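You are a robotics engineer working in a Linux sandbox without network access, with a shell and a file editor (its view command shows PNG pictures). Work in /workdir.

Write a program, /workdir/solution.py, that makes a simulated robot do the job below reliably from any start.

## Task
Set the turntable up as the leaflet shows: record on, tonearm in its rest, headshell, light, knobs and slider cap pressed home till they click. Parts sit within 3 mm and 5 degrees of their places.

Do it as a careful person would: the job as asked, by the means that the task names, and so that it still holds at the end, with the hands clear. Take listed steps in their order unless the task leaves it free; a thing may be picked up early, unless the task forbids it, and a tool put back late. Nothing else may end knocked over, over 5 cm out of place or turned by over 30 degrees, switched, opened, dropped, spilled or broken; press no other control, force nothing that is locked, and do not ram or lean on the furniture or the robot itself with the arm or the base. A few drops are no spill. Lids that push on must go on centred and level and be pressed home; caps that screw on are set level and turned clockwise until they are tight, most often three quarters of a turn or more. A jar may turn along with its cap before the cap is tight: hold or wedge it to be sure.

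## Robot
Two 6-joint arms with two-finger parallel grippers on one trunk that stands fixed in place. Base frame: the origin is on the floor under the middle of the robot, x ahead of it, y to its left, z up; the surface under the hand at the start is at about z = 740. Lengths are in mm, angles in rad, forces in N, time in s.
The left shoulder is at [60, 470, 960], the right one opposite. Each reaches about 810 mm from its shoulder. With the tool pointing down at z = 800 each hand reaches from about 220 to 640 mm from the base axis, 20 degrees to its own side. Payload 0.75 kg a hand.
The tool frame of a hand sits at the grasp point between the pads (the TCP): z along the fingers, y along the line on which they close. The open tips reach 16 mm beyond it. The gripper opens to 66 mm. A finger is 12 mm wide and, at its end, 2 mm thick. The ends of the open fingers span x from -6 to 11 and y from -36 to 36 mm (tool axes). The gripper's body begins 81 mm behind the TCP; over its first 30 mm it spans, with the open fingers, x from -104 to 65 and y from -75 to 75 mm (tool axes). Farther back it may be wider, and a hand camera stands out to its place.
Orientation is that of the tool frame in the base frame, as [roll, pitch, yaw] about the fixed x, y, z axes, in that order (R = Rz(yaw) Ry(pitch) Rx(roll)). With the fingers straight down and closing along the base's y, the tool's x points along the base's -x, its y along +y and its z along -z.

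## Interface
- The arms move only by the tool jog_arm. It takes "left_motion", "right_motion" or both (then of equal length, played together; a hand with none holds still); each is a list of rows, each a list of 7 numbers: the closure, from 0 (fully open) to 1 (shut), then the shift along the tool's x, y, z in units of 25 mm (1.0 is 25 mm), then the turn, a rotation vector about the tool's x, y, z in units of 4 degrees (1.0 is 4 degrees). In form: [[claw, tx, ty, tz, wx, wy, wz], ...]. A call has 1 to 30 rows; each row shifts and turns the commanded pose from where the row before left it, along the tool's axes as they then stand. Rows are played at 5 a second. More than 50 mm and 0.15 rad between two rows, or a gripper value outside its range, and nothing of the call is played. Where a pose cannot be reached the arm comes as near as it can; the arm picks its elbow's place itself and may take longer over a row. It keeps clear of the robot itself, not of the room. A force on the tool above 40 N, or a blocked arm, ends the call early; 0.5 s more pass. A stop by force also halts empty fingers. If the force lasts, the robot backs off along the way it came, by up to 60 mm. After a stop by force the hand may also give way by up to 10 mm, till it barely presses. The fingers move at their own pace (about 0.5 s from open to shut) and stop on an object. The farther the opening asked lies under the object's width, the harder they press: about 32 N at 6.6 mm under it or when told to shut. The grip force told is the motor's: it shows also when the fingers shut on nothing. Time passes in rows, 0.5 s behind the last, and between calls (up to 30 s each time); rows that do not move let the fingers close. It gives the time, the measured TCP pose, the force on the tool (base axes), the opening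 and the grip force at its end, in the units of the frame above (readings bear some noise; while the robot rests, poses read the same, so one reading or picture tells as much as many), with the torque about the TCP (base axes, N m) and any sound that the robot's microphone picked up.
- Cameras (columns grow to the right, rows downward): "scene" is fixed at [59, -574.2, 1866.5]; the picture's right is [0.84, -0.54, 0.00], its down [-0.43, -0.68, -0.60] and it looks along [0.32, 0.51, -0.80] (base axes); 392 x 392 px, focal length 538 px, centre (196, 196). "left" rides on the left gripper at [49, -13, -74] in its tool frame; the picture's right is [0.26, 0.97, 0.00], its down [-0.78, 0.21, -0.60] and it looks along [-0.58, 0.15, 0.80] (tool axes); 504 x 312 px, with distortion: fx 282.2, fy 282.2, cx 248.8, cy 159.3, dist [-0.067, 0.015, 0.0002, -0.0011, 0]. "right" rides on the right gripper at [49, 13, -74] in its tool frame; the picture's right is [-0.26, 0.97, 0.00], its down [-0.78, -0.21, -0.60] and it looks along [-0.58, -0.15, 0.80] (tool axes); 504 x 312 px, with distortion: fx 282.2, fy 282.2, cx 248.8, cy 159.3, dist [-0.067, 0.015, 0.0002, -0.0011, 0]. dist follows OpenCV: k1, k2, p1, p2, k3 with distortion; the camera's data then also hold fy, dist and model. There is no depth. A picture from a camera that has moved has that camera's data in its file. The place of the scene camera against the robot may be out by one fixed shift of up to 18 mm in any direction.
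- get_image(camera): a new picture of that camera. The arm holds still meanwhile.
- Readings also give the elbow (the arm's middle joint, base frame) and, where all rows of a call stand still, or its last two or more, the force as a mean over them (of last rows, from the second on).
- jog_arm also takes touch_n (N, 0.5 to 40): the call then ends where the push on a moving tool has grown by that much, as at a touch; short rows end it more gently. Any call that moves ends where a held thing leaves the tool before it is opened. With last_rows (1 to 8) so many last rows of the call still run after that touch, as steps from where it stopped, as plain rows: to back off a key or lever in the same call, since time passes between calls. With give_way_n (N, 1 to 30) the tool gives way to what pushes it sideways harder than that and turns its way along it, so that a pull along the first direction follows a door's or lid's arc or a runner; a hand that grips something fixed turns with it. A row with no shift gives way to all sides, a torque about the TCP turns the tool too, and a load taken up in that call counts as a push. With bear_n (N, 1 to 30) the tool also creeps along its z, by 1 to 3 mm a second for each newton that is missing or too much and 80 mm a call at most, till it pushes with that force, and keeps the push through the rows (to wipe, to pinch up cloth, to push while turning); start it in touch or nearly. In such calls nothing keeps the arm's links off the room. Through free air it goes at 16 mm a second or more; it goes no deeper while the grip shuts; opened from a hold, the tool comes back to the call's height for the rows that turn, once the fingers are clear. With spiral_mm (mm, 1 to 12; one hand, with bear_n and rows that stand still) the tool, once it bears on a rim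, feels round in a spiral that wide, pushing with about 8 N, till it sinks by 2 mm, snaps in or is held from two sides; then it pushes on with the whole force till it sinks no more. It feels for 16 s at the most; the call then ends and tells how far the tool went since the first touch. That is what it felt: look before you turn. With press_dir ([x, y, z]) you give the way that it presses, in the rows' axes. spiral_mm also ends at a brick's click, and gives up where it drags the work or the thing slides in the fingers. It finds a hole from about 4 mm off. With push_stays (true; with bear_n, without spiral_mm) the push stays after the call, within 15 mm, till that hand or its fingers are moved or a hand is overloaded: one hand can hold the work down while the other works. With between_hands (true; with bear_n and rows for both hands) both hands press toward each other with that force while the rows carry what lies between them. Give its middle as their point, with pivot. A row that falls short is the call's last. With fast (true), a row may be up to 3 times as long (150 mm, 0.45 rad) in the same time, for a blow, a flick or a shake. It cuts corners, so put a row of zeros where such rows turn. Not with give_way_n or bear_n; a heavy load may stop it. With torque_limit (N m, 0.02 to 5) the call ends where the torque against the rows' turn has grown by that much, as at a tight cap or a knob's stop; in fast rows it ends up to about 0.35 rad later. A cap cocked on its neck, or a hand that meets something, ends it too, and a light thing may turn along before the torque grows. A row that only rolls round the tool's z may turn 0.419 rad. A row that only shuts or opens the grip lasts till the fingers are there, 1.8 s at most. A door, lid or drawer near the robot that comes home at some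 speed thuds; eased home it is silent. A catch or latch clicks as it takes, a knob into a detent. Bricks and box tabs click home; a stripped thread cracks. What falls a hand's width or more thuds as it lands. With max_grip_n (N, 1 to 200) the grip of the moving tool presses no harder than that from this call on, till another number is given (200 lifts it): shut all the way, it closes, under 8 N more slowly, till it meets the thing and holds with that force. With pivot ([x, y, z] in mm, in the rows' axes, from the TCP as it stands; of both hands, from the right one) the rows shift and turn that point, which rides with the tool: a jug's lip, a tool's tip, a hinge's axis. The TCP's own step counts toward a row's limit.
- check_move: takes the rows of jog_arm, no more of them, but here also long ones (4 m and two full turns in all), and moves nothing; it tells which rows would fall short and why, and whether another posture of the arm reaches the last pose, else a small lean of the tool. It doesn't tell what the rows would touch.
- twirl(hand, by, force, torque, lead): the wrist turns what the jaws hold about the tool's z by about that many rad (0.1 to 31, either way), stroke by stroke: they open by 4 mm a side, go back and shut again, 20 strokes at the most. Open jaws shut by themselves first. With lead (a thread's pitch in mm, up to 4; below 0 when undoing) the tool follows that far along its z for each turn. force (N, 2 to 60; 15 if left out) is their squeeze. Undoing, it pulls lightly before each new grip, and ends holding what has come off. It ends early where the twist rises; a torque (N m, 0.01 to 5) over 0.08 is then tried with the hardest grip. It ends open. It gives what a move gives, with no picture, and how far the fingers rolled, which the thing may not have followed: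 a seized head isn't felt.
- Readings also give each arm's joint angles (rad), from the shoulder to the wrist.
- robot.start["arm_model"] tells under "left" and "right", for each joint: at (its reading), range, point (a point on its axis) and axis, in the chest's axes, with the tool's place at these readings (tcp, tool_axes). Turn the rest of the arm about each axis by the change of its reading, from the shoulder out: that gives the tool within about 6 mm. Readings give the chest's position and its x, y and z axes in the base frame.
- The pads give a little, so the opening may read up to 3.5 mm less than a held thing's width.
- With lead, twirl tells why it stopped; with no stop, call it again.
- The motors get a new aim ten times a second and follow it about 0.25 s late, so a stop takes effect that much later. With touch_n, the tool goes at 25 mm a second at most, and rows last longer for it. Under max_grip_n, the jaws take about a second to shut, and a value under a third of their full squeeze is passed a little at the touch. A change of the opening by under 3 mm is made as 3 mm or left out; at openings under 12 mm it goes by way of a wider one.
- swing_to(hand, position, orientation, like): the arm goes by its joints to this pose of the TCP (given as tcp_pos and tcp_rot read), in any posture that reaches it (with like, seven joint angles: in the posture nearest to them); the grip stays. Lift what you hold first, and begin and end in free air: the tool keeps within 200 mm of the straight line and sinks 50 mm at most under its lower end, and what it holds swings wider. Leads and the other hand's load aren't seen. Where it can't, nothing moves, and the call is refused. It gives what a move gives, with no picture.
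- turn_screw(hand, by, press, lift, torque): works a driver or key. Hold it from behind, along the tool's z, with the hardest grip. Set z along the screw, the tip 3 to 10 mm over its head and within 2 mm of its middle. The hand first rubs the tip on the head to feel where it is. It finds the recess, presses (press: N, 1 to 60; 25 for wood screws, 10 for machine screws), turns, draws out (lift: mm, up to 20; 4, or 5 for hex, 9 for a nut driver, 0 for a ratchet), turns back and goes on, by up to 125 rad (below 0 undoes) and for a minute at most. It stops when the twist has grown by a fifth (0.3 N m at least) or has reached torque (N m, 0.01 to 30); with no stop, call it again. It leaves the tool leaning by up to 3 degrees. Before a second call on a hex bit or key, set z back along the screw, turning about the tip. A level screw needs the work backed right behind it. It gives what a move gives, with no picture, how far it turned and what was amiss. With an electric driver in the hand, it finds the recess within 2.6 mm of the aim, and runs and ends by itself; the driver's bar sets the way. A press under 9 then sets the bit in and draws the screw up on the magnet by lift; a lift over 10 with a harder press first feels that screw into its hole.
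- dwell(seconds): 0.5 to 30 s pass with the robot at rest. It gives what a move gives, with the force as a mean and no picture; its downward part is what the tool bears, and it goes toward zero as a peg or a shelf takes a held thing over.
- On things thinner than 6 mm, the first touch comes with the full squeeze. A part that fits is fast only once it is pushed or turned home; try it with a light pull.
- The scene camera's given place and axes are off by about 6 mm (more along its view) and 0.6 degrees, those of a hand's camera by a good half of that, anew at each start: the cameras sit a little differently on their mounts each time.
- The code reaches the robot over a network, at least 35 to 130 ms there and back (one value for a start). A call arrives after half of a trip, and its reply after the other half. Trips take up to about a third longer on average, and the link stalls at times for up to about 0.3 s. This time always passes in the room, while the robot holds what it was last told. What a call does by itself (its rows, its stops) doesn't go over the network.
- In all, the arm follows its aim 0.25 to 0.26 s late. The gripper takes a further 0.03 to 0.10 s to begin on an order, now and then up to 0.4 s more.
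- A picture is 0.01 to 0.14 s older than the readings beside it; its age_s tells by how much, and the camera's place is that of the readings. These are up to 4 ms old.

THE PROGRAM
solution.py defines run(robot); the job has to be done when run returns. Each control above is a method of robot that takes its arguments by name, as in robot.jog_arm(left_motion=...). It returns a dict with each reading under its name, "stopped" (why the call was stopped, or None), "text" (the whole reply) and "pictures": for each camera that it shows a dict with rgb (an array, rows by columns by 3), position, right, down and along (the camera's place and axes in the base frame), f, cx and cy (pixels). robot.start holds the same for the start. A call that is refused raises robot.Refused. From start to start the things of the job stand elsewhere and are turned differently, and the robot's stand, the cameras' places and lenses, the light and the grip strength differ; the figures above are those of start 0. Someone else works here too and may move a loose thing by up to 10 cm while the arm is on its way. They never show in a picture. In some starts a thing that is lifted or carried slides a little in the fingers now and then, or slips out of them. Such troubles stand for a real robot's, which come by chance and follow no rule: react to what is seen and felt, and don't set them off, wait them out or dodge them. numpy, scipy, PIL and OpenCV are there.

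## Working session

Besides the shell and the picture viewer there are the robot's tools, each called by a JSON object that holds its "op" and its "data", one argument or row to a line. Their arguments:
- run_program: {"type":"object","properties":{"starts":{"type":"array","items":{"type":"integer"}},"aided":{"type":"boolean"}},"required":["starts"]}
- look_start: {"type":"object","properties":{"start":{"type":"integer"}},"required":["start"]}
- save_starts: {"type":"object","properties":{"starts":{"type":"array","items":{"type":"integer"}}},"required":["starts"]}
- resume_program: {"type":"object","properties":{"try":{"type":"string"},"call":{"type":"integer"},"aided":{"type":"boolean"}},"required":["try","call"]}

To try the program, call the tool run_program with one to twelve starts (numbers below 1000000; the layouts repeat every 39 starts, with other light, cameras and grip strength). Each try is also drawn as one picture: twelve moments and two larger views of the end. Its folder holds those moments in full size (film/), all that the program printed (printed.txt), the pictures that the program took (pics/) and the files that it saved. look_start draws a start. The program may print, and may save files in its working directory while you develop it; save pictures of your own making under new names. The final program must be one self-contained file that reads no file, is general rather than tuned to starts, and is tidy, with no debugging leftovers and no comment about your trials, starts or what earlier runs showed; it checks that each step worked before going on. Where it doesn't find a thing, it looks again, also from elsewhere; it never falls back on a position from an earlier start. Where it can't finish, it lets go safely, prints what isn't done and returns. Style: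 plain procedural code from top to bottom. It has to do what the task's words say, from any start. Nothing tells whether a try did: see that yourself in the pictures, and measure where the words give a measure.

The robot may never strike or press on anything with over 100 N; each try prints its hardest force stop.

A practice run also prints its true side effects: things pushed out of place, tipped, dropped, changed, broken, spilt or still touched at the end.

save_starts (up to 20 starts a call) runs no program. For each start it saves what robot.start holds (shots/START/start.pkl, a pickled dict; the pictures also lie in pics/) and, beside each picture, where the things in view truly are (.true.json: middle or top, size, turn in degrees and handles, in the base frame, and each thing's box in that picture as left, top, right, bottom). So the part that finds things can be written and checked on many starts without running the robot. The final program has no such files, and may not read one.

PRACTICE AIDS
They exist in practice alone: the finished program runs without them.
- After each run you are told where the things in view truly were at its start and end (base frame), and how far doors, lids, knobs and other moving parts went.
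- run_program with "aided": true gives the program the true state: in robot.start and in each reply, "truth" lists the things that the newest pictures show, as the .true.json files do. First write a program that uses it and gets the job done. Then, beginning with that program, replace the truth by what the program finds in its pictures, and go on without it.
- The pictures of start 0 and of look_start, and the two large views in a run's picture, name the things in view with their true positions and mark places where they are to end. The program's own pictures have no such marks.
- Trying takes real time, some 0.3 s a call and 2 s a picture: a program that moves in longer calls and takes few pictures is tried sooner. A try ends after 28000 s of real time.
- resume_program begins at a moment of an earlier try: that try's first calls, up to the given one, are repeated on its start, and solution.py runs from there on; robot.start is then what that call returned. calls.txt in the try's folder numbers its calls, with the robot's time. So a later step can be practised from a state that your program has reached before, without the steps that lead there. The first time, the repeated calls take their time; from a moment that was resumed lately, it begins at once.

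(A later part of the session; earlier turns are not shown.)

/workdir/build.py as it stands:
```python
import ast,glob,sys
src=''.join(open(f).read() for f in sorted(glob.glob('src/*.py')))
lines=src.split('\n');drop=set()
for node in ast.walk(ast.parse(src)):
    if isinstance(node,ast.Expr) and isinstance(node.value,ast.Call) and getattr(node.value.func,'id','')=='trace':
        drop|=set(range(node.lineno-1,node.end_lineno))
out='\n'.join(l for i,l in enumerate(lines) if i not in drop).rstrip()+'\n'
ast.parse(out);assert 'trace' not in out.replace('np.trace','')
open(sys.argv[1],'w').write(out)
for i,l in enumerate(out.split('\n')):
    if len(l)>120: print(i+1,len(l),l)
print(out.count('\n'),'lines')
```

```bash
cd /workdir; cat src/00_head.py src/80_handle.py
```

```text
"""Sets the turntable up as its leaflet shows, with two arms and their hand cameras."""
from collections import Counter
from contextlib import suppress
from itertools import islice, product
from types import SimpleNamespace

import cv2
import numpy as np
from scipy.spatial import ConvexHull
from scipy.spatial.transform import Rotation

EYE = np.eye(3)
UP = EYE[2]
TABLE = 740.0

# The arms: waist, shoulder, elbow, forearm, wrist and roll.
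SHOULDERS = {"left": np.array([60.0, 470, 960]), "right": np.array([60.0, -470, 960])}
JOINT_SIGNS = {"left": np.array([-1, 1, 1, -1, 1, -1]), "right": np.ones(6)}
JOINT_AXES = np.array([2, 1, 1, 2, 1, 2])
LINKS = [(offset, ((axis + 1) % 3, (axis + 2) % 3)) for axis, offset in
         zip(JOINT_AXES, [(0, 0, 0), (0, 0, 0), (59.55, 0, 300), (0, 0, 300), (0, 0, 0), (0, 0, 0)])]
HAND_LENGTH = 199.8
FULL_OPENING = 66.0
EMPTY_WIDTH = 0.25
PAD_GIVE = 1.5
TIP = np.array([2.9, 0, 16])
STANDOFF = 42.0
SIGHT_SLANT = -28
VIEW_AIM = np.array([0, -0.18, 0.984])
FOREARM_RADIUS = 42.0
TRUNK_FRONT, STAND_FRONT, STAND_TOP = 90.0, 182.0, 840.0
OTHER = {"left": "right", "right": "left"}
ELBOW_CROOK, LEAST_BEND = np.arctan2(59.55, 300), 0.15
MASSES = [(1, 0.8, (10, 0, 210)), (2, 0.32, (0, 0, 110)), (3, 0.41, (0, 0, -45)), (4, 0.115, (0, 0, 42)),
          (5, 0.85, (-17, 0, 112))]
COMPLIANCE = np.array([12.5, 4.4, 4.3, 18, 14, 18]) / 1e6
SAG = np.array([0, 2.6, 2.2, 9, 7, 0]) / 1000
FRICTION = np.array([4, 12.5, 7.5, 2.5, 2.5, 4]) / 1000
ROW_UNITS = np.repeat([25, np.radians(4)], 3)

# How far off the mount, the six links and the camera may be: three shifts and three turns each.
ERROR_SPREADS = np.repeat([[3, 0.005]] + 6 * [[0.7, 0.002]] + [[3, 0.004]], 3, axis=1)
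ERROR_SPREADS[range(1, 7), 3 + JOINT_AXES] = [0.02, 0.01, 0.01, 0.045, 0.045, 0.045]

# For each colour, how redness, yellowness and brightness drop at its outer edge, and how much any edge counts.
COLOURS = ["any", "dark", "light", "steel", "red", "yellow", "blue", "green", "gold", "orange", "teal", "wood"]
TINTS = np.array([[0, 0, 0, 1], [0, 0, -0.6, 0.2], [0, 0, 0.6, 0.2], [-0.3, -1, 0, 0.55], [1, 0, 0, 0.1],
                  [0, 1, 0, 0.1], [-0.3, -1, 0, 0.1], [-1, 0, 0, 0.1], [0.3, 1, 0, 0.15], [1, 0.4, 0, 0.1],
                  [-1, -0.5, 0, 0.1], [1, 0.6, 0, 0.3]], np.float32)
EDGE_NOISE = 1.5
LEAST_SUPPORT = {"rack": 0.48, "light": 0.58, "leaflet": 0.86}

# The ranges of hue, saturation and brightness of the things' colours, with the table at TABLE_TINT.
TABLE_TINT = np.array([1, 0.913, 0.733])
TABLE_PAINT = ((33, 0.17, 0.45), (50, 0.38, 2))
PAINTS = [("red", (-20, 0.35, 0.25), (14, 1, 9)), ("red", (-25, 0.14, 0.25), (20, 1, 9)),
          ("blue", (205, 0.3, 0.25), (245, 1, 9)), ("blue", (200, 0.1, 0.25), (265, 1, 9)),
          ("orange", (14, 0.5, 0.3), (27, 1, 9)), ("wood", (25, 0.38, 0.3), (35, 0.75, 9)),
          ("yellow", (35, 0.42, 0.3), (62, 1, 9)), ("green", (95, 0.3, 0.25), (157, 1, 9)),
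          ("teal", (150, 0.3, 0.08), (200, 1, 9)), ("grey", (-30, 0, 0.2), (330, 0.15, 9)),
          ("white", (-30, 0, 0.9), (330, 0.13, 9)), ("white", (-30, 0, 0.5), (330, 0.16, 9))]

# The turntable's base, in its own frame: x toward the controls, y toward the back.
DECK = 45.5
POST, PIVOT, REST, SOCKET, TAB = (-64, 12), (58, 50), (58, -12), (4, -84), (126, -80)
KNOB_SPOTS = {"red": (126, 72), "yellow": (126, 22), "blue": (126, -28)}
BARE_POSTS = {"light": (SOCKET, 17.9), "tonearm": (PIVOT, 34),
              **{colour + " knob": (spot, 5.9) for colour, spot in KNOB_SPOTS.items()}}
BRACE_SPOTS = np.array([(20, 92, DECK), (100, 97, DECK), (95, -98, DECK), (25, -55, DECK), (-20, -92, DECK),
                        (-54, 12, DECK + 39)])
DISCS = ("slipmat", "record")
ALL_TILTS, UPRIGHT_TILTS = np.arange(-180, 180, 7.5), np.arange(-67.5, 68, 7.5)
STANCE_KEYS = ("cost", "tool", "pose", "hold", "back", "away", "askew", "opening")
LEG_COST = 5.0
AWKWARD_COST = 30.0
STAGING_AIMS = [(300, 0), (330, 130), (330, -130), (360, 260), (360, -260), (450, 240), (450, -240)]

# Spots on the table to look at, ways to look at them (distance and sight line),
# and views of the base (spot, distance, and side, tilt and spin of the tool).
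SURVEY = [(x, side * y) for side in (1, -1)
          for x, y in ((470, 40), (300, 100), (300, 330), (470, 460), (640, 350), (470, 240), (640, 120))]
OUTLOOKS = [(340, (0, 0, -1)), (350, (0.6, 0, -1)), (400, (-0.3, 0, -1)), (270, (0.3, 0, -1))]
TOUR = [((90, 0), 330, 0, 10, 0), ((60, 0), 310, 50, 15, 0), ((60, 0), 310, -50, 15, 0), ((70, 20), 300, 0, 20, 90),
        ((70, -20), 300, 0, 30, 180), ((40, 0), 290, 45, 30, 180), ((40, 0), 290, -45, 30, -90)]

JOB = SimpleNamespace()
ARMS = {}
PLACES = {}
SHAPES = {}
STOWAGE = []
PARTS = {}
THINGS = []


class Setback(Exception):
    """A step that didn't work and may be tried again."""


class Missing(Setback):
    """The named thing isn't where it was noted."""


# ---------------------------------------------------------------- picking up and putting down

def check_hold(hand):
    """Makes sure that the part is still between the fingers. Gives a picture, and whether that shows how it sits."""
    if ARMS[hand].width < EMPTY_WIDTH:
        raise Setback(f"the {ARMS[hand].held} has left the fingers")
    view = take_picture(hand)
    return view, sight_held(view, hand)


def reach_for(leg):
    """Takes an open hand to just short of the start of a leg, and gives its picture from there."""
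    park(OTHER[leg.hand])
    if leg.start.opening < ARMS[leg.hand].width:
        set_opening(leg.hand, leg.start.opening)
    go_to(leg.hand, leg.start.tool @ shift(0, 0, -STANDOFF), leg.start.back)
    set_opening(leg.hand, leg.start.opening)
    return take_picture(leg.hand)


def is_cornered(leg):
    """Whether fingers that met a part askew have it by its corners, instead of having turned it."""
    return leg.start.askew and ARMS[leg.hand].width + PAD_GIVE > leg.width + 2


def take_hold(name, leg):
    """Shuts the fingers on a thing at its noted place. Gives how it then sits in the hand."""
    hand, arm, stance = leg.hand, ARMS[leg.hand], leg.start
    T = PLACES[name] @ inv(stance.pose) @ stance.tool
    if norm(T[:3, 3] - stance.tool[:3, 3]) > 12 or angle_between(T, stance.tool) > 15:
        raise Setback(f"the {name} has been moved")
    arm.retreat = T @ shift(0, 0, -STANDOFF)
    glide(hand, T @ shift(0, 0, -16), pace=8)
    settle(hand, T @ shift(0, 0, -16), TIP, 1.8, T[:3, 2])
    glide(hand, T, pace=5)
    if gap_between(tool_pose(hand), T, TIP)[:3] @ T[:3, 2] > 5:
        raise Setback(f"the fingers met something on the way to the {name}")
    settle(hand, T, TIP, 1.3)
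    trace("settled", miss=gap_between(tool_pose(hand), T, TIP))
    set_opening(hand, 0)
    trace("shut", width=arm.width, wanted=leg.width, miss=gap_between(tool_pose(hand), T, TIP))
    if arm.width < EMPTY_WIDTH or not -4.5 < arm.width + PAD_GIVE - leg.width < (12 if stance.askew else 4.5):
        set_opening(hand, stance.opening)
        raise Setback(f"the fingers didn't shut on the {name} as they should")
    return inv(tool_pose(hand)) @ (PLACES[name] if is_cornered(leg) else T @ stance.hold)


def pick_up(name, leg):
    hand, arm, view = leg.hand, ARMS[leg.hand], reach_for(leg)
    PLACES[name] = leg.start.pose
    sight_lying(view, name)
    arm.hold = take_hold(name, leg)
    arm.held, arm.grip, arm.retreat = name, arm.width, moved(tool_pose(hand), leg.start.leave)
    forget(name)
    JOB.handled.add(name)
    arm.mishaps = 2 if is_cornered(leg) else 0
    withdraw(hand)
    check_hold(hand)


def ease_off(hand):
    """Takes away the push that a hand has built up."""
    arm = ARMS[hand]
    play(hand, np.linspace(arm.aim, aim_for(hand, arm.q, 0), 5)[1:])


def note_release(hand):
    """Notes that what a hand holds now lies where the hand has it."""
    arm = ARMS[hand]
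    JOB.ends_known.add(arm.held)
    PLACES[arm.held], JOB.evidence[arm.held], arm.held = tool_pose(hand) @ arm.hold, 0, None


def back_away(hand, opening):
    """Opens the fingers and draws them back."""
    set_opening(hand, opening)
    ARMS[hand].retreat = tool_pose(hand) @ shift(0, 0, -STANDOFF)
    withdraw(hand)


def let_go(hand, opening):
    ease_off(hand)
    note_release(hand)
    back_away(hand, opening)


def lower_onto_table(hand, T, opening):
    ARMS[hand].retreat = tool_pose(hand)
    glide(hand, moved(T, 4 * UP), pace=6)
    glide(hand, moved(T, -1.5 * UP), pace=3, free=False)
    trace("down", miss=gap_between(tool_pose(hand), T, TIP))
    let_go(hand, opening)


def set_down(name, leg):
    """Stands a part on the table, to take it anew."""
    hand, stance = leg.hand, leg.end
    go_to(hand, moved(stance.tool, stance.leave), stance.away)
    check_hold(hand)
    lower_onto_table(hand, stance.pose @ inv(ARMS[hand].hold), stance.opening)
    sight_lying(take_picture(hand), name)


def put_aside(hand):
    """Puts what a hand holds down on a free spot, whichever way up."""
    arm = ARMS[hand]
    with suppress(Setback):
        park(OTHER[hand])
    points = np.vstack([apply(arm.hold, SHAPES[arm.held]["points"]), finger_shape(arm.width + 12)["points"]])
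    radius = SHAPES[arm.held]["radius"]
    spots = free_spots(arm.held, np.vstack([circle_points(0.4 * radius, 0), circle_points(radius, 0)]))
    middle = apply(arm.hold, SHAPES[arm.held]["middle"])
    poses = np.array([pose(R, spot - R @ middle * [1, 1, 0] + (32 - (points @ R[2]).min()) * UP)
                      for spot in spots for R in downward_turns(hand, spot)]).reshape(-1, 4, 4)
    T = go_to_best(hand, poses, 5 * poses[:, 2, 2] + 5 * np.abs(poses[:, 2, 1]), 15)
    if T is None:
        raise Setback(f"there is no room to put the {arm.held} down")
    lower_onto_table(hand, moved(T, -29 * UP), arm.width + 12)


def drag(hand, end):
    """Takes the tool and the thing that it has hold of to the end pose, pulling harder for as long as it lags."""
    arm, start, scale = ARMS[hand], tool_pose(hand), np.repeat([1, 80], 3)
    whole, force, done = gap_between(start, end) * scale, 0, 0
    step = 6 / norm(whole)
    for _ in range(30):
        q = exact_joints(hand, between(start, end, min(done + step, 1)), arm.q)
        pull = force * (unit(whole[:3]) + 0.3 * UP) @ jacobian(hand, q, TIP)[:3]
        aim = aim_for(hand, q, np.tanh((q - arm.q) / 0.002)) + COMPLIANCE * pull
        if joint_room(hand, q) < 0 or play(hand, np.linspace(arm.aim, aim, 3)[1:], rest=2):
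            break
        before, done = done, gap_between(start, tool_pose(hand)) * scale @ whole / (whole @ whole)
        force += 2.5 * (done - before < step / 3)
        trace("tow", done=100 * done, n=force, miss=gap_between(tool_pose(hand), between(start, end, done)), force=arm.force)
        if done > 1 - step / 2 or force > 30:
            break


def tow(thing, goal, leg):
    """Takes hold of the base or the rack and slides it to the goal."""
    hand, view = leg.hand, reach_for(leg)
    if thing == "base":
        sight_base(view)
    else:
        with suppress(Missing):
            sight_lying(view, thing)
    before, hold = PLACES[thing], take_hold(thing, leg)
    drag(hand, goal @ inv(leg.start.pose) @ tool_pose(hand))
    ease_off(hand)
    T = tool_pose(hand) @ hold
    note_slid(thing, pose(rz(heading(T[:3, 0])), [*T[:2, 3], TABLE]))
    back_away(hand, leg.start.opening)
    if thing == "base":
        JOB.weight_in_doubt = "counterweight" in JOB.seated
        add_stand(PLACES["base"])
        calibrate()
        look_for_base(PLACES["base"][:3, 3])
    way = (PLACES[thing] - before)[:3, 3]
    trace("towed", thing=thing, wanted=(goal - before)[:3, 3], way=way, turn=wrap(heading(PLACES[thing][:3, 0]) - heading(before[:3, 0])))
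    if norm(way) < 5 and angle_between(PLACES[thing], before) < 5:
        raise Setback(f"the {thing} didn't slide")
    JOB.towed[thing] = JOB.towed.get(thing, 0) + way


# ---------------------------------------------------------------- seating the parts

def seat_frame(view, name, base):
    """The base as seen in a picture, shifted by as much as the part that takes the named one sits off its place."""
    host = PARTS[name].host
    if host not in JOB.seated:
        return base
    nominal, T = PARTS[host].seat, base @ JOB.seated[host]
    doubt, tilt = (0.7, 0.004) if PARTS[host].round else (0.4, 0.025)
    found = measure(view, host, T, T @ shift(0, 0, 8), [doubt, doubt, 0.4, tilt, tilt, 0.012], tries=600)
    actual = inv(base) @ found.T if found.good else JOB.seated[host]
    trace("host", change=step_of(inv(nominal) @ actual))
    return base @ (shift(actual[:3, 3] - nominal[:3, 3]) if PARTS[host].round else actual @ inv(nominal))


def come_close(hand, entry, way, nose, hover):
    """Comes up to the entry in steps that all go the same way, so that no joint has to turn back at the end."""
    ARMS[hand].retreat = moved(entry, -way * max(hover + 4, (entry - tool_pose(hand))[:3, 3] @ way))
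    for left in (0.5 * hover, 0):
        glide(hand, moved(entry, -way * left), pace=4)
    settle(hand, entry, nose, 0.7, way, tries=10)
    trace("close", miss=gap_between(tool_pose(hand), entry, nose))


def wiggle(hand, T, nose, way, radius):
    """Bears lightly on a rim at T while the nose twists and rubs across the hole, each time in a new direction."""
    q, steps = exact_joints(hand, T, ARMS[hand].q), np.arange(29)
    J = jacobian(hand, q, nose)
    spots = radius * np.sin(steps * np.pi / 4)[:, None] * np.c_[np.cos(0.14 * steps), np.sin(0.14 * steps)]
    moves = np.c_[spots @ np.linalg.svd(way[None])[2][1:], np.outer(0.012 * radius * np.sin(steps * np.pi / 7), way)]
    path = q + moves @ np.linalg.pinv(J).T
    aims = aim_for(hand, path[1:], np.tanh(np.diff(path, axis=0) / 0.0007))
    play(hand, aims + COMPLIANCE * (4 * way @ J[:3]), rest=2)


def push_in(hand, T, nose, way, slack):
    """Slides a part onto its seat at T, a few mm at a time, till no more than the slack is left."""
    def left():
        return gap_between(tool_pose(hand), T, nose)[:3] @ way

    radii = [1.6, 2.2, 3, 4, 5][:2 if JOB.part == "light" and not ARMS[hand].mishaps else 5]
    while left() > slack and JOB.part not in JOB.clicked:
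        goal = max(left() - 6, 0)
        glide(hand, moved(T, -way * goal), pace=3, free=False)
        if left() > max(goal + 2.5, slack):
            trace("stuck", goal=goal, left=left(), miss=gap_between(tool_pose(hand), moved(T, -way * left()), nose))
            if not radii:
                raise Setback("the part doesn't go in")
            if left() < 5:
                slack = 5
            wiggle(hand, moved(T, -way * left()), nose, way, radii.pop(0))
    trace("in", left=left(), miss=gap_between(tool_pose(hand), T, nose))


def press(hand, T, point, way, most, lean=np.zeros(3)):
    """Pushes harder step by step, keeping the point in line with T, till something clicks or gives way."""
    arm = ARMS[hand]
    for force in np.arange(2.5, most + 1, 2.5):
        J, gap = jacobian(hand, arm.q, point), gap_between(tool_pose(hand), T, point)
        left = gap[:3] @ way
        if JOB.part in JOB.clicked or left < -4:
            break
        gap[:3] -= left * way
        step = COMPLIANCE * (2.5 * (way + lean) @ J[:3]) + 0.6 * np.linalg.pinv(J) @ gap
        if play(hand, arm.aim + np.outer([0.5, 1], step), rest=3):
            break
    trace("press", n=force, left=gap_between(tool_pose(hand), T, point)[:3] @ way, miss=gap_between(tool_pose(hand), T, point), force=arm.force)


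def bear_down(hand, tops, prices, force):
    """Presses with the shut fingertips on the best of some points of the base's frame.

    Gives how far above that point they end, or None if no point is in reach.
    """
    set_opening(hand, 0)
    base, turns = PLACES["base"], downward_turns(hand, apply(PLACES["base"], tops[0]))
    poses = np.array([pose(R, top + 12 * UP - R @ TIP) for top in apply(base, tops) for R in turns])
    costs = np.repeat(prices, len(turns)) + 8 * poses[:, 2, 2] + 4 * np.abs(poses[:, 2, 1])
    over = go_to_best(hand, poses, costs, 6)
    if over is None:
        return None
    T = moved(sight_base(take_picture(hand)) @ inv(base) @ over, -12 * UP)
    come_close(hand, moved(T, 4 * UP), -UP, TIP, 8)
    glide(hand, moved(T, -UP), pace=3, free=False)
    press(hand, T, TIP, -UP, force)
    return gap_between(T, tool_pose(hand), TIP)[2]


def lift_off(hand):
    if ARMS[hand].retreat is not None:
        ease_off(hand)
        withdraw(hand)


def press_from_above(name):
    """Presses a part on its seat with the shut fingertips, till it clicks or bears the full push at its home height."""
    top = apply(JOB.seated[name], (0, 0, SHAPES[name]["points"][:, 2].max()))
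    for hand in nearer_first(PLACES[name][:3, 3]):
        park(OTHER[hand])
        height = bear_down(hand, [top], [0], 32.5)
        if height is not None:
            lift_off(hand)
            if abs(height + off_seat(name, JOB.seated[name], np.eye(4))[2]) < 3:
                JOB.clicked.add(name)
            return
    raise Setback(f"no hand reaches the top of the {name}")


def trim_weight(hand, T, way):
    """Slides the counterweight along its stub till the camera sees it at its place."""
    for _ in range(8):
        view = check_hold(hand)[0]
        base = seat_frame(view, "counterweight", sight_base(view))
        left = ((base @ PARTS["counterweight"].seat)[:3, 3] - (tool_pose(hand) @ ARMS[hand].hold)[:3, 3]) @ way
        trace("trim", left=left)
        if abs(left) < 0.9:
            break
        goal = moved(T, way * ((tool_pose(hand)[:3, 3] - T[:3, 3]) @ way + left))
        settle(hand, goal, apply(ARMS[hand].hold, (0, 0, 0)), 0.7, tries=5, free=False)


def plug_headshell(hand, T, nose, way):
    """Presses the headshell home while the other hand keeps the base from sliding."""
    other = OTHER[hand]
    bear_down(other, BRACE_SPOTS, np.abs(BRACE_SPOTS[:, 0] - PIVOT[0]) / 60, 17.5)
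    press(hand, T, nose, way, 27.5, lean=-0.25 * UP)
    ease_off(hand)
    lift_off(other)
    if "headshell" not in JOB.clicked:
        raise Setback("the headshell didn't click")


def sight_seated(view, name):
    """Checks a part that has been let go on its seat, and notes it as a piece of the turntable."""
    base, part = sight_base(view), PARTS[name]
    found = measure(view, name, PLACES[name], shift(PLACES[name][:3, 3]), [2, 2, 2, 0.04, 0.04, 0.04])
    off, turn = off_seat(name, found.T, base), heading((inv(base @ part.seat) @ found.T)[:3, 0])
    line = unit((found.T - view["T"])[:3, 3]) @ base[:3, :3]
    trace("result", off=off, tilt=np.degrees(np.arccos(min(1, abs((base @ part.seat)[:3, 2] @ found.T[:3, 2])))))
    if found.count > 25 and found.support < 0.45:
        raise Missing(name)
    if norm(off - 0.6 * (off @ line) * line) > (12 if part.clicks else 4.5) or name == "tonearm" and abs(turn) > 5:
        PLACES[name] = found.T
        raise Setback(f"the {name} is off its place")
    slides = name == "counterweight" or part.clicks and name not in JOB.clicked
    JOB.evidence.pop(name)
    JOB.seated[name] = moved(part.seat, slides * (off @ part.way) * part.way) @ pose(rz(turn))
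    note_base(PLACES["base"])


def weight_error():
    """How far along its stub the counterweight sits from its place."""
    return off_seat("counterweight", JOB.seated["counterweight"], np.eye(4))[1]


def nudge_weight():
    """Slides the counterweight along its stub till a close look shows it in place. Tells whether it is in reach."""
    name, part = "counterweight", PARTS["counterweight"]
    stop = make_stop(name, part.holds, seat_poses(name), np.zeros(3))
    leg = next(iter(best_route(name, [stop, stop], part.widths, part.costs)[1]), None)
    if not leg:
        return False
    hand, seat = leg.hand, inv(PLACES["base"]) @ leg.start.pose
    view = reach_for(leg)
    for tries_left in (3, 2, 1, 0):
        base = sight_base(view)
        found = measure(view, name, base @ part.seat, shift((base @ part.seat)[:3, 3]), [2.5, 2.5, 2, 0.03, 0.03, 0.03])
        if found.count > 25 and found.support < 0.45:
            raise Missing(name)
        error = off_seat(name, found.T, base)[1] if found.good else 0
        trace("nudge", error=error)
        JOB.seated[name] = shift(0, error, 0) @ part.seat
        if abs(error) < 1.4 or not tries_left:
            return True
        PLACES[name] = base @ shift(0, error, 0) @ seat
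        take_hold(name, leg)
        with suppress(Setback):
            settle(hand, moved(tool_pose(hand), -error * base[:3, 1]), TIP, 0.5, free=False)
        ease_off(hand)
        back_away(hand, leg.start.opening)
        view = take_picture(hand)


def check_base(hand):
    """The base's pose, as seen by the hand that brings a part or, if that sees too little of it, by the other one."""
    view = take_picture(hand)
    base = sight_base(view)
    if view["shows_base"]:
        return base
    ARMS[hand].retreat = tool_pose(hand)
    for view in views_of(apply(PLACES["base"], [(110, 0, 0), (-110, 0, 0)])[:, :2], 320):
        sight_base(view)
        if view["shows_base"]:
            break
    return PLACES["base"]


def watch_from_aside(hand, name):
    """Brings the other camera up to look across a hand's sight line, if that is needed. Tells whether it is there."""
    arm, tool = ARMS[hand], tool_pose(hand)
    target, across = apply(tool @ arm.hold, PARTS[name].nose), tool[:3, 1]
    squint = tool[:3, :3] @ ry(SIGHT_SLANT)[:, 2] @ PLACES["base"][:3, :3] @ PARTS[name].way
    across = across * np.sign(across @ (target - SHOULDERS[OTHER[hand]]))
    arm.retreat = tool
    return (abs(squint) < 0.55 or arm.mishaps > 0) and watch(OTHER[hand], target, 230, across - UP)


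def sight_at_seat(hand, name, aside):
    """Measures how a part sits in the hand, and gives the frame of its seat."""
    side_view = take_picture(OTHER[hand]) if aside else None
    side_base = sight_base(side_view) if aside else None
    view, seen = check_hold(hand)
    base = sight_base(view)
    if not (aside and sight_from_aside(side_view, hand, side_base @ inv(base) @ tool_pose(hand)) or seen):
        raise Setback(f"the {name} isn't in the fingers as it should be")
    return seat_frame(view, name, base)


def seat_part(name, leg):
    hand, arm, stance, part = leg.hand, ARMS[leg.hand], leg.end, PARTS[name]
    seat, hover = inv(PLACES["base"]) @ stance.pose, inv(PLACES["base"]) @ moved(stance.tool, stance.leave)
    go_to(hand, PLACES["base"] @ hover @ shift(0, 0, -25), stance.away)
    glide(hand, check_base(hand) @ hover, pace=8)
    aside = watch_from_aside(hand, name)
    base = sight_at_seat(hand, name, aside)
    T, way, nose = base @ seat @ inv(arm.hold), base[:3, :3] @ part.way, apply(arm.hold, part.nose)
    come_close(hand, moved(T, -way * (part.engaged + 1.5)), way, nose, min(part.hover, 12) - 1.5)
    push_in(hand, T, nose, way, min(part.engaged - 3.5, 7.5) if part.clicks else 2.5)
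    if name == "counterweight":
        trim_weight(hand, T, way)
    elif name == "headshell" and name not in JOB.clicked:
        plug_headshell(hand, T, nose, way)
    else:
        press(hand, T, nose, way, 27.5 if part.clicks else 5)
    ease_off(hand)
    if part.clicks and name not in JOB.clicked:
        base = sight_at_seat(hand, name, aside)
        if norm(np.cross(gap_between(tool_pose(hand) @ arm.hold, base @ seat, part.nose)[:3], way)) > 3:
            raise Setback(f"the {name} went in beside its place")
    note_release(hand)
    back_away(hand, stance.opening)
    sight_seated(take_picture(hand), name)
    if name == "counterweight" and abs(weight_error()) > 1.6:
        nudge_weight()


def lay_disc(name, leg):
    """Lowers a disc over the spindle, guided by the other hand's camera."""
    hand, arm, stance, part = leg.hand, ARMS[leg.hand], leg.end, PARTS[name]
    watcher, middle = OTHER[hand], apply(inv(PLACES["base"]) @ stance.pose, (0, 0, 1))

    def look(sizes):
        view = take_picture(watcher)
        base = seat_frame(view, name, sight_base(view))
        found = measure(view, name, tool_pose(hand) @ arm.hold, tool_pose(hand) @ shift(0, 0, 85), sizes)
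        if not found.good:
            found = measure(view, name, tool_pose(hand) @ arm.hold, tool_pose(hand), [5, 1, 5, 0.06, 0.25, 0.06], 8000)
        trace("disc", change=step_of(inv(tool_pose(hand)) @ found.T @ inv(arm.hold)), off=(inv(base @ part.seat) @ found.T)[:3, 3])
        if not found.good:
            raise Setback(f"the {name} isn't in the fingers as it should be")
        arm.hold = inv(tool_pose(hand)) @ found.T
        hole = apply(arm.hold, (0, 0, 1))
        return moved(stance.tool, apply(base, middle) - apply(stance.tool, hole)), hole

    go_to(hand, moved(stance.tool, stance.leave + 25 * UP), stance.away)
    glide(hand, moved(stance.tool, stance.leave), pace=8)
    check_hold(hand)
    arm.retreat = tool_pose(hand)
    if not watch(watcher, apply(PLACES["base"], (-30, 5, DECK + 40)), 270):
        raise Setback("the spindle can't be watched")
    T, hole = look([4, 2, 4, 0.04, 0.01, 0.04])
    come_close(hand, moved(T, UP * (part.engaged + 1.5)), -UP, hole, 10)
    T, hole = look([1, 1, 1, 0.01, 0.01, 0.01])
    settle(hand, moved(T, UP * (part.engaged + 1.5)), hole, 0.6, UP, tries=10)
    push_in(hand, T, hole, -UP, 3.5)
    let_go(hand, 14)
    PLACES[name] = PLACES["base"] @ part.seat
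    sight_seated(take_picture(watcher), name)
```

```bash
cd /workdir; cp -r src src_bak49; python build.py solution.py; python -m pyflakes solution.py 2>&1 | head; grep -n "open(\|pickle\|truth\|import " solution.py; cat src/90_job.py
```

```text
2385 lines
python3.13: No module named pyflakes
2:from collections import Counter
3:from contextlib import suppress
4:from itertools import islice, product
5:from types import SimpleNamespace
7:import cv2
8:import numpy as np
9:from scipy.spatial import ConvexHull
10:from scipy.spatial.transform import Rotation
# ---------------------------------------------------------------- the job

def is_done(name):
    return name in JOB.seated and (name in JOB.clicked or not PARTS[name].clicks)


def note_loose(name, T):
    PLACES[name], JOB.evidence[name] = T, 0
    del JOB.seated[name]


def check_tonearm():
    """Looks from up to three sides till it sees the tonearm in its rest. Notes it as loose if it is seen elsewhere."""
    name = "headshell" if "headshell" in JOB.seated else "tonearm"
    seat, pivot, sightings = PARTS[name].seat, PARTS["tonearm"].seat, []
    for side in (0, 0.6, -0.6):
        for view in views_of([apply(PLACES["base"], (*REST, 0))[:2]], 250, (0, side, -1), DECK):
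            base = sight_base(view)
            found = measure(view, name, base @ seat, base @ pivot, [0.5, 0.5, 1, 0.03, 0.01, 0.12])
            T = found.T @ inv(seat) @ pivot
            trace("over", name=name, off=off_seat(name, found.T, base), turn=angle_between(base @ pivot, T))
            if found.good and angle_between(base @ pivot, T) < 4:
                return
            if found.good:
                sightings.append((found.support, T))
    if sightings:
        note_loose("tonearm", max(sightings, key=lambda sighting: sighting[0])[1])


def sight_weight():
    """Measures from above where the counterweight sits on its stub. Tells whether it was plainly seen."""
    name, seat = "counterweight", PARTS["counterweight"].seat
    for view in views_of([apply(PLACES["base"], seat[:3, 3])[:2]], 200, height=DECK + 30):
        base = sight_base(view)
        found = measure(view, name, base @ seat, base @ seat, [0.5, 0.5, 3, 0.02, 0.02, 0.02])
        trace("over", name=name, off=off_seat(name, found.T, base))
        if found.support > 0.7:
            JOB.seated[name] = shift(0, off_seat(name, found.T, base)[1], 0) @ seat
            return True
    return False


def check_weight():
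    """Sees to the counterweight, which creeps when the base slides. The base is slid again if it is out of reach."""
    fine = sight_weight() and abs(weight_error()) < 1.6 or nudge_weight() or abs(weight_error()) < 2
    room = None if fine else plan_room("counterweight", np.inf)
    if room:
        tow(*room)
    else:
        JOB.weight_in_doubt = False


def attempt(action, name, leg, stance):
    """Does something with a part. Unless that gets through, the tool's turn in the stance is noted as a poor one."""
    JOB.failed_turns.append(stance.tool[:3, :3])
    action(name, leg)
    JOB.failed_turns.pop()


def sits_as_planned(leg):
    arm, planned = ARMS[leg.hand], leg.start.hold
    return not arm.mishaps and norm((arm.hold - planned)[:3, 3]) < 3 and angle_between(arm.hold, planned) < 4


def carry_on(name):
    """Makes room for a part if it needs that, or else takes it on the next leg of its way."""
    hand, (cost, legs) = holder(name), plan_legs(name)
    awkward = not legs or not hand and cost > AWKWARD_COST - 2 * JOB.setbacks[name]
    room = plan_room(name, cost) if awkward else None
    if room:
        tow(*room)
    elif legs:
        leg = legs[0]
        park(OTHER[leg.hand])
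        if not hand:
            attempt(pick_up, name, leg, leg.start)
        if hand or sits_as_planned(leg):
            attempt(set_down if not leg.end.seat else lay_disc if name in DISCS else seat_part, name, leg, leg.end)
    elif hand:
        put_aside(hand)
    else:
        forget(name)
        raise Setback(f"there is no way to bring the {name} to its place")


def has_unknown_ends(name):
    """Whether a part may lie the other way round from how it is noted."""
    toppled = name in JOB.handled and (name == "adapter" or "knob" in name)
    return (toppled or name in ("cap", "light")) and name not in JOB.ends_known


def take_a_step(name):
    """Does the next thing that brings a part nearer to its place."""
    for hand, arm in ARMS.items():
        if arm.held not in (None, name):
            put_aside(hand)
    if name in JOB.seated:
        press_from_above(name)
        if name not in JOB.clicked:
            note_loose(name, PLACES[name])
            raise Setback(f"the {name} didn't click")
        JOB.seated[name] = PARTS[name].seat
        note_base(PLACES["base"])
    elif name not in PLACES and not holder(name):
        JOB.evidence = {thing: min(evidence, 40) * (thing not in PARTS) for thing, evidence in JOB.evidence.items()}
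        look_for(name)
    elif name in PLACES and has_unknown_ends(name):
        tell_ends_apart(name)
    else:
        carry_on(name)


def regroup(setback):
    """Takes the hands out of close quarters and finds out what they still hold."""
    for hand, arm in sorted(ARMS.items(), key=lambda item: not item[1].held):
        lift_off(hand)
        arm.mishaps += 1 + (abs(arm.width - arm.grip) > 3)
        name = arm.held
        if name and arm.width < EMPTY_WIDTH:
            note_release(hand)
            set_opening(hand, 12)
            forget(name)
        elif name and not sight_held(take_picture(hand), hand) and name not in DISCS and arm.mishaps > 1:
            put_aside(hand)
            forget(name)
    if isinstance(setback, Missing) and str(setback) == "base":
        before = PLACES["base"][:3, 3]
        for hand in ARMS:
            park(hand)
        look_for_base(before)
        JOB.false_alarms += norm(PLACES["base"][:3, 3] - before) < 3
    elif isinstance(setback, Missing):
        forget(str(setback))
    elif JOB.part and PARTS[JOB.part].host == "tonearm" and JOB.setbacks[JOB.part] % 3 == 2:
        check_tonearm()


def next_part():
    return next((name for name in PARTS if not is_done(name)), None)


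def assemble():
    """Works on the first part that isn't done, tries again after each setback, and looks the whole over at the end."""
    steps, setback = Counter(), None
    while steps[JOB.part] < 40 and JOB.setbacks[JOB.part] < 9:
        steps[JOB.part] += 1
        try:
            if setback:
                pending, setback = setback, None
                regroup(pending)
            if JOB.weight_in_doubt and is_done(JOB.part) and is_done("counterweight"):
                check_weight()
                continue
            if JOB.part != next_part():
                JOB.part, JOB.failed_turns, JOB.false_alarms = next_part(), [], 0
                trace("part")
            if JOB.part:
                take_a_step(JOB.part)
                continue
            check_tonearm()
            if not next_part():
                check_weight()
                return
        except Setback as trouble:
            trace("SETBACK", why=repr(trouble))
            setback = trouble
            JOB.setbacks[JOB.part] += 1
    raise Setback(f"no headway with the {JOB.part or 'last check'} ({setback})")


def stand_clear():
    """Puts down what the hands still hold and takes them away."""
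    for hand, arm in ARMS.items():
        with suppress(Setback):
            lift_off(hand)
            if arm.held:
                put_aside(hand)
        with suppress(Setback):
            park(hand)


def run(robot):
    wake_up(robot)
    SHAPES.update(bystander_shapes(), base=base_shape(), hand=hand_shape())
    describe_parts()
    try:
        get_bearings()
        assemble()
    except Exception as trouble:
        trace("crash", why=trouble)
        print("Stopped:", trouble)
    stand_clear()
    undone = [name for name in PARTS if not is_done(name) or name == "counterweight" and abs(weight_error()) > 3]
    print("Not done: " + ", ".join(undone) if undone else "The turntable is set up.")
```

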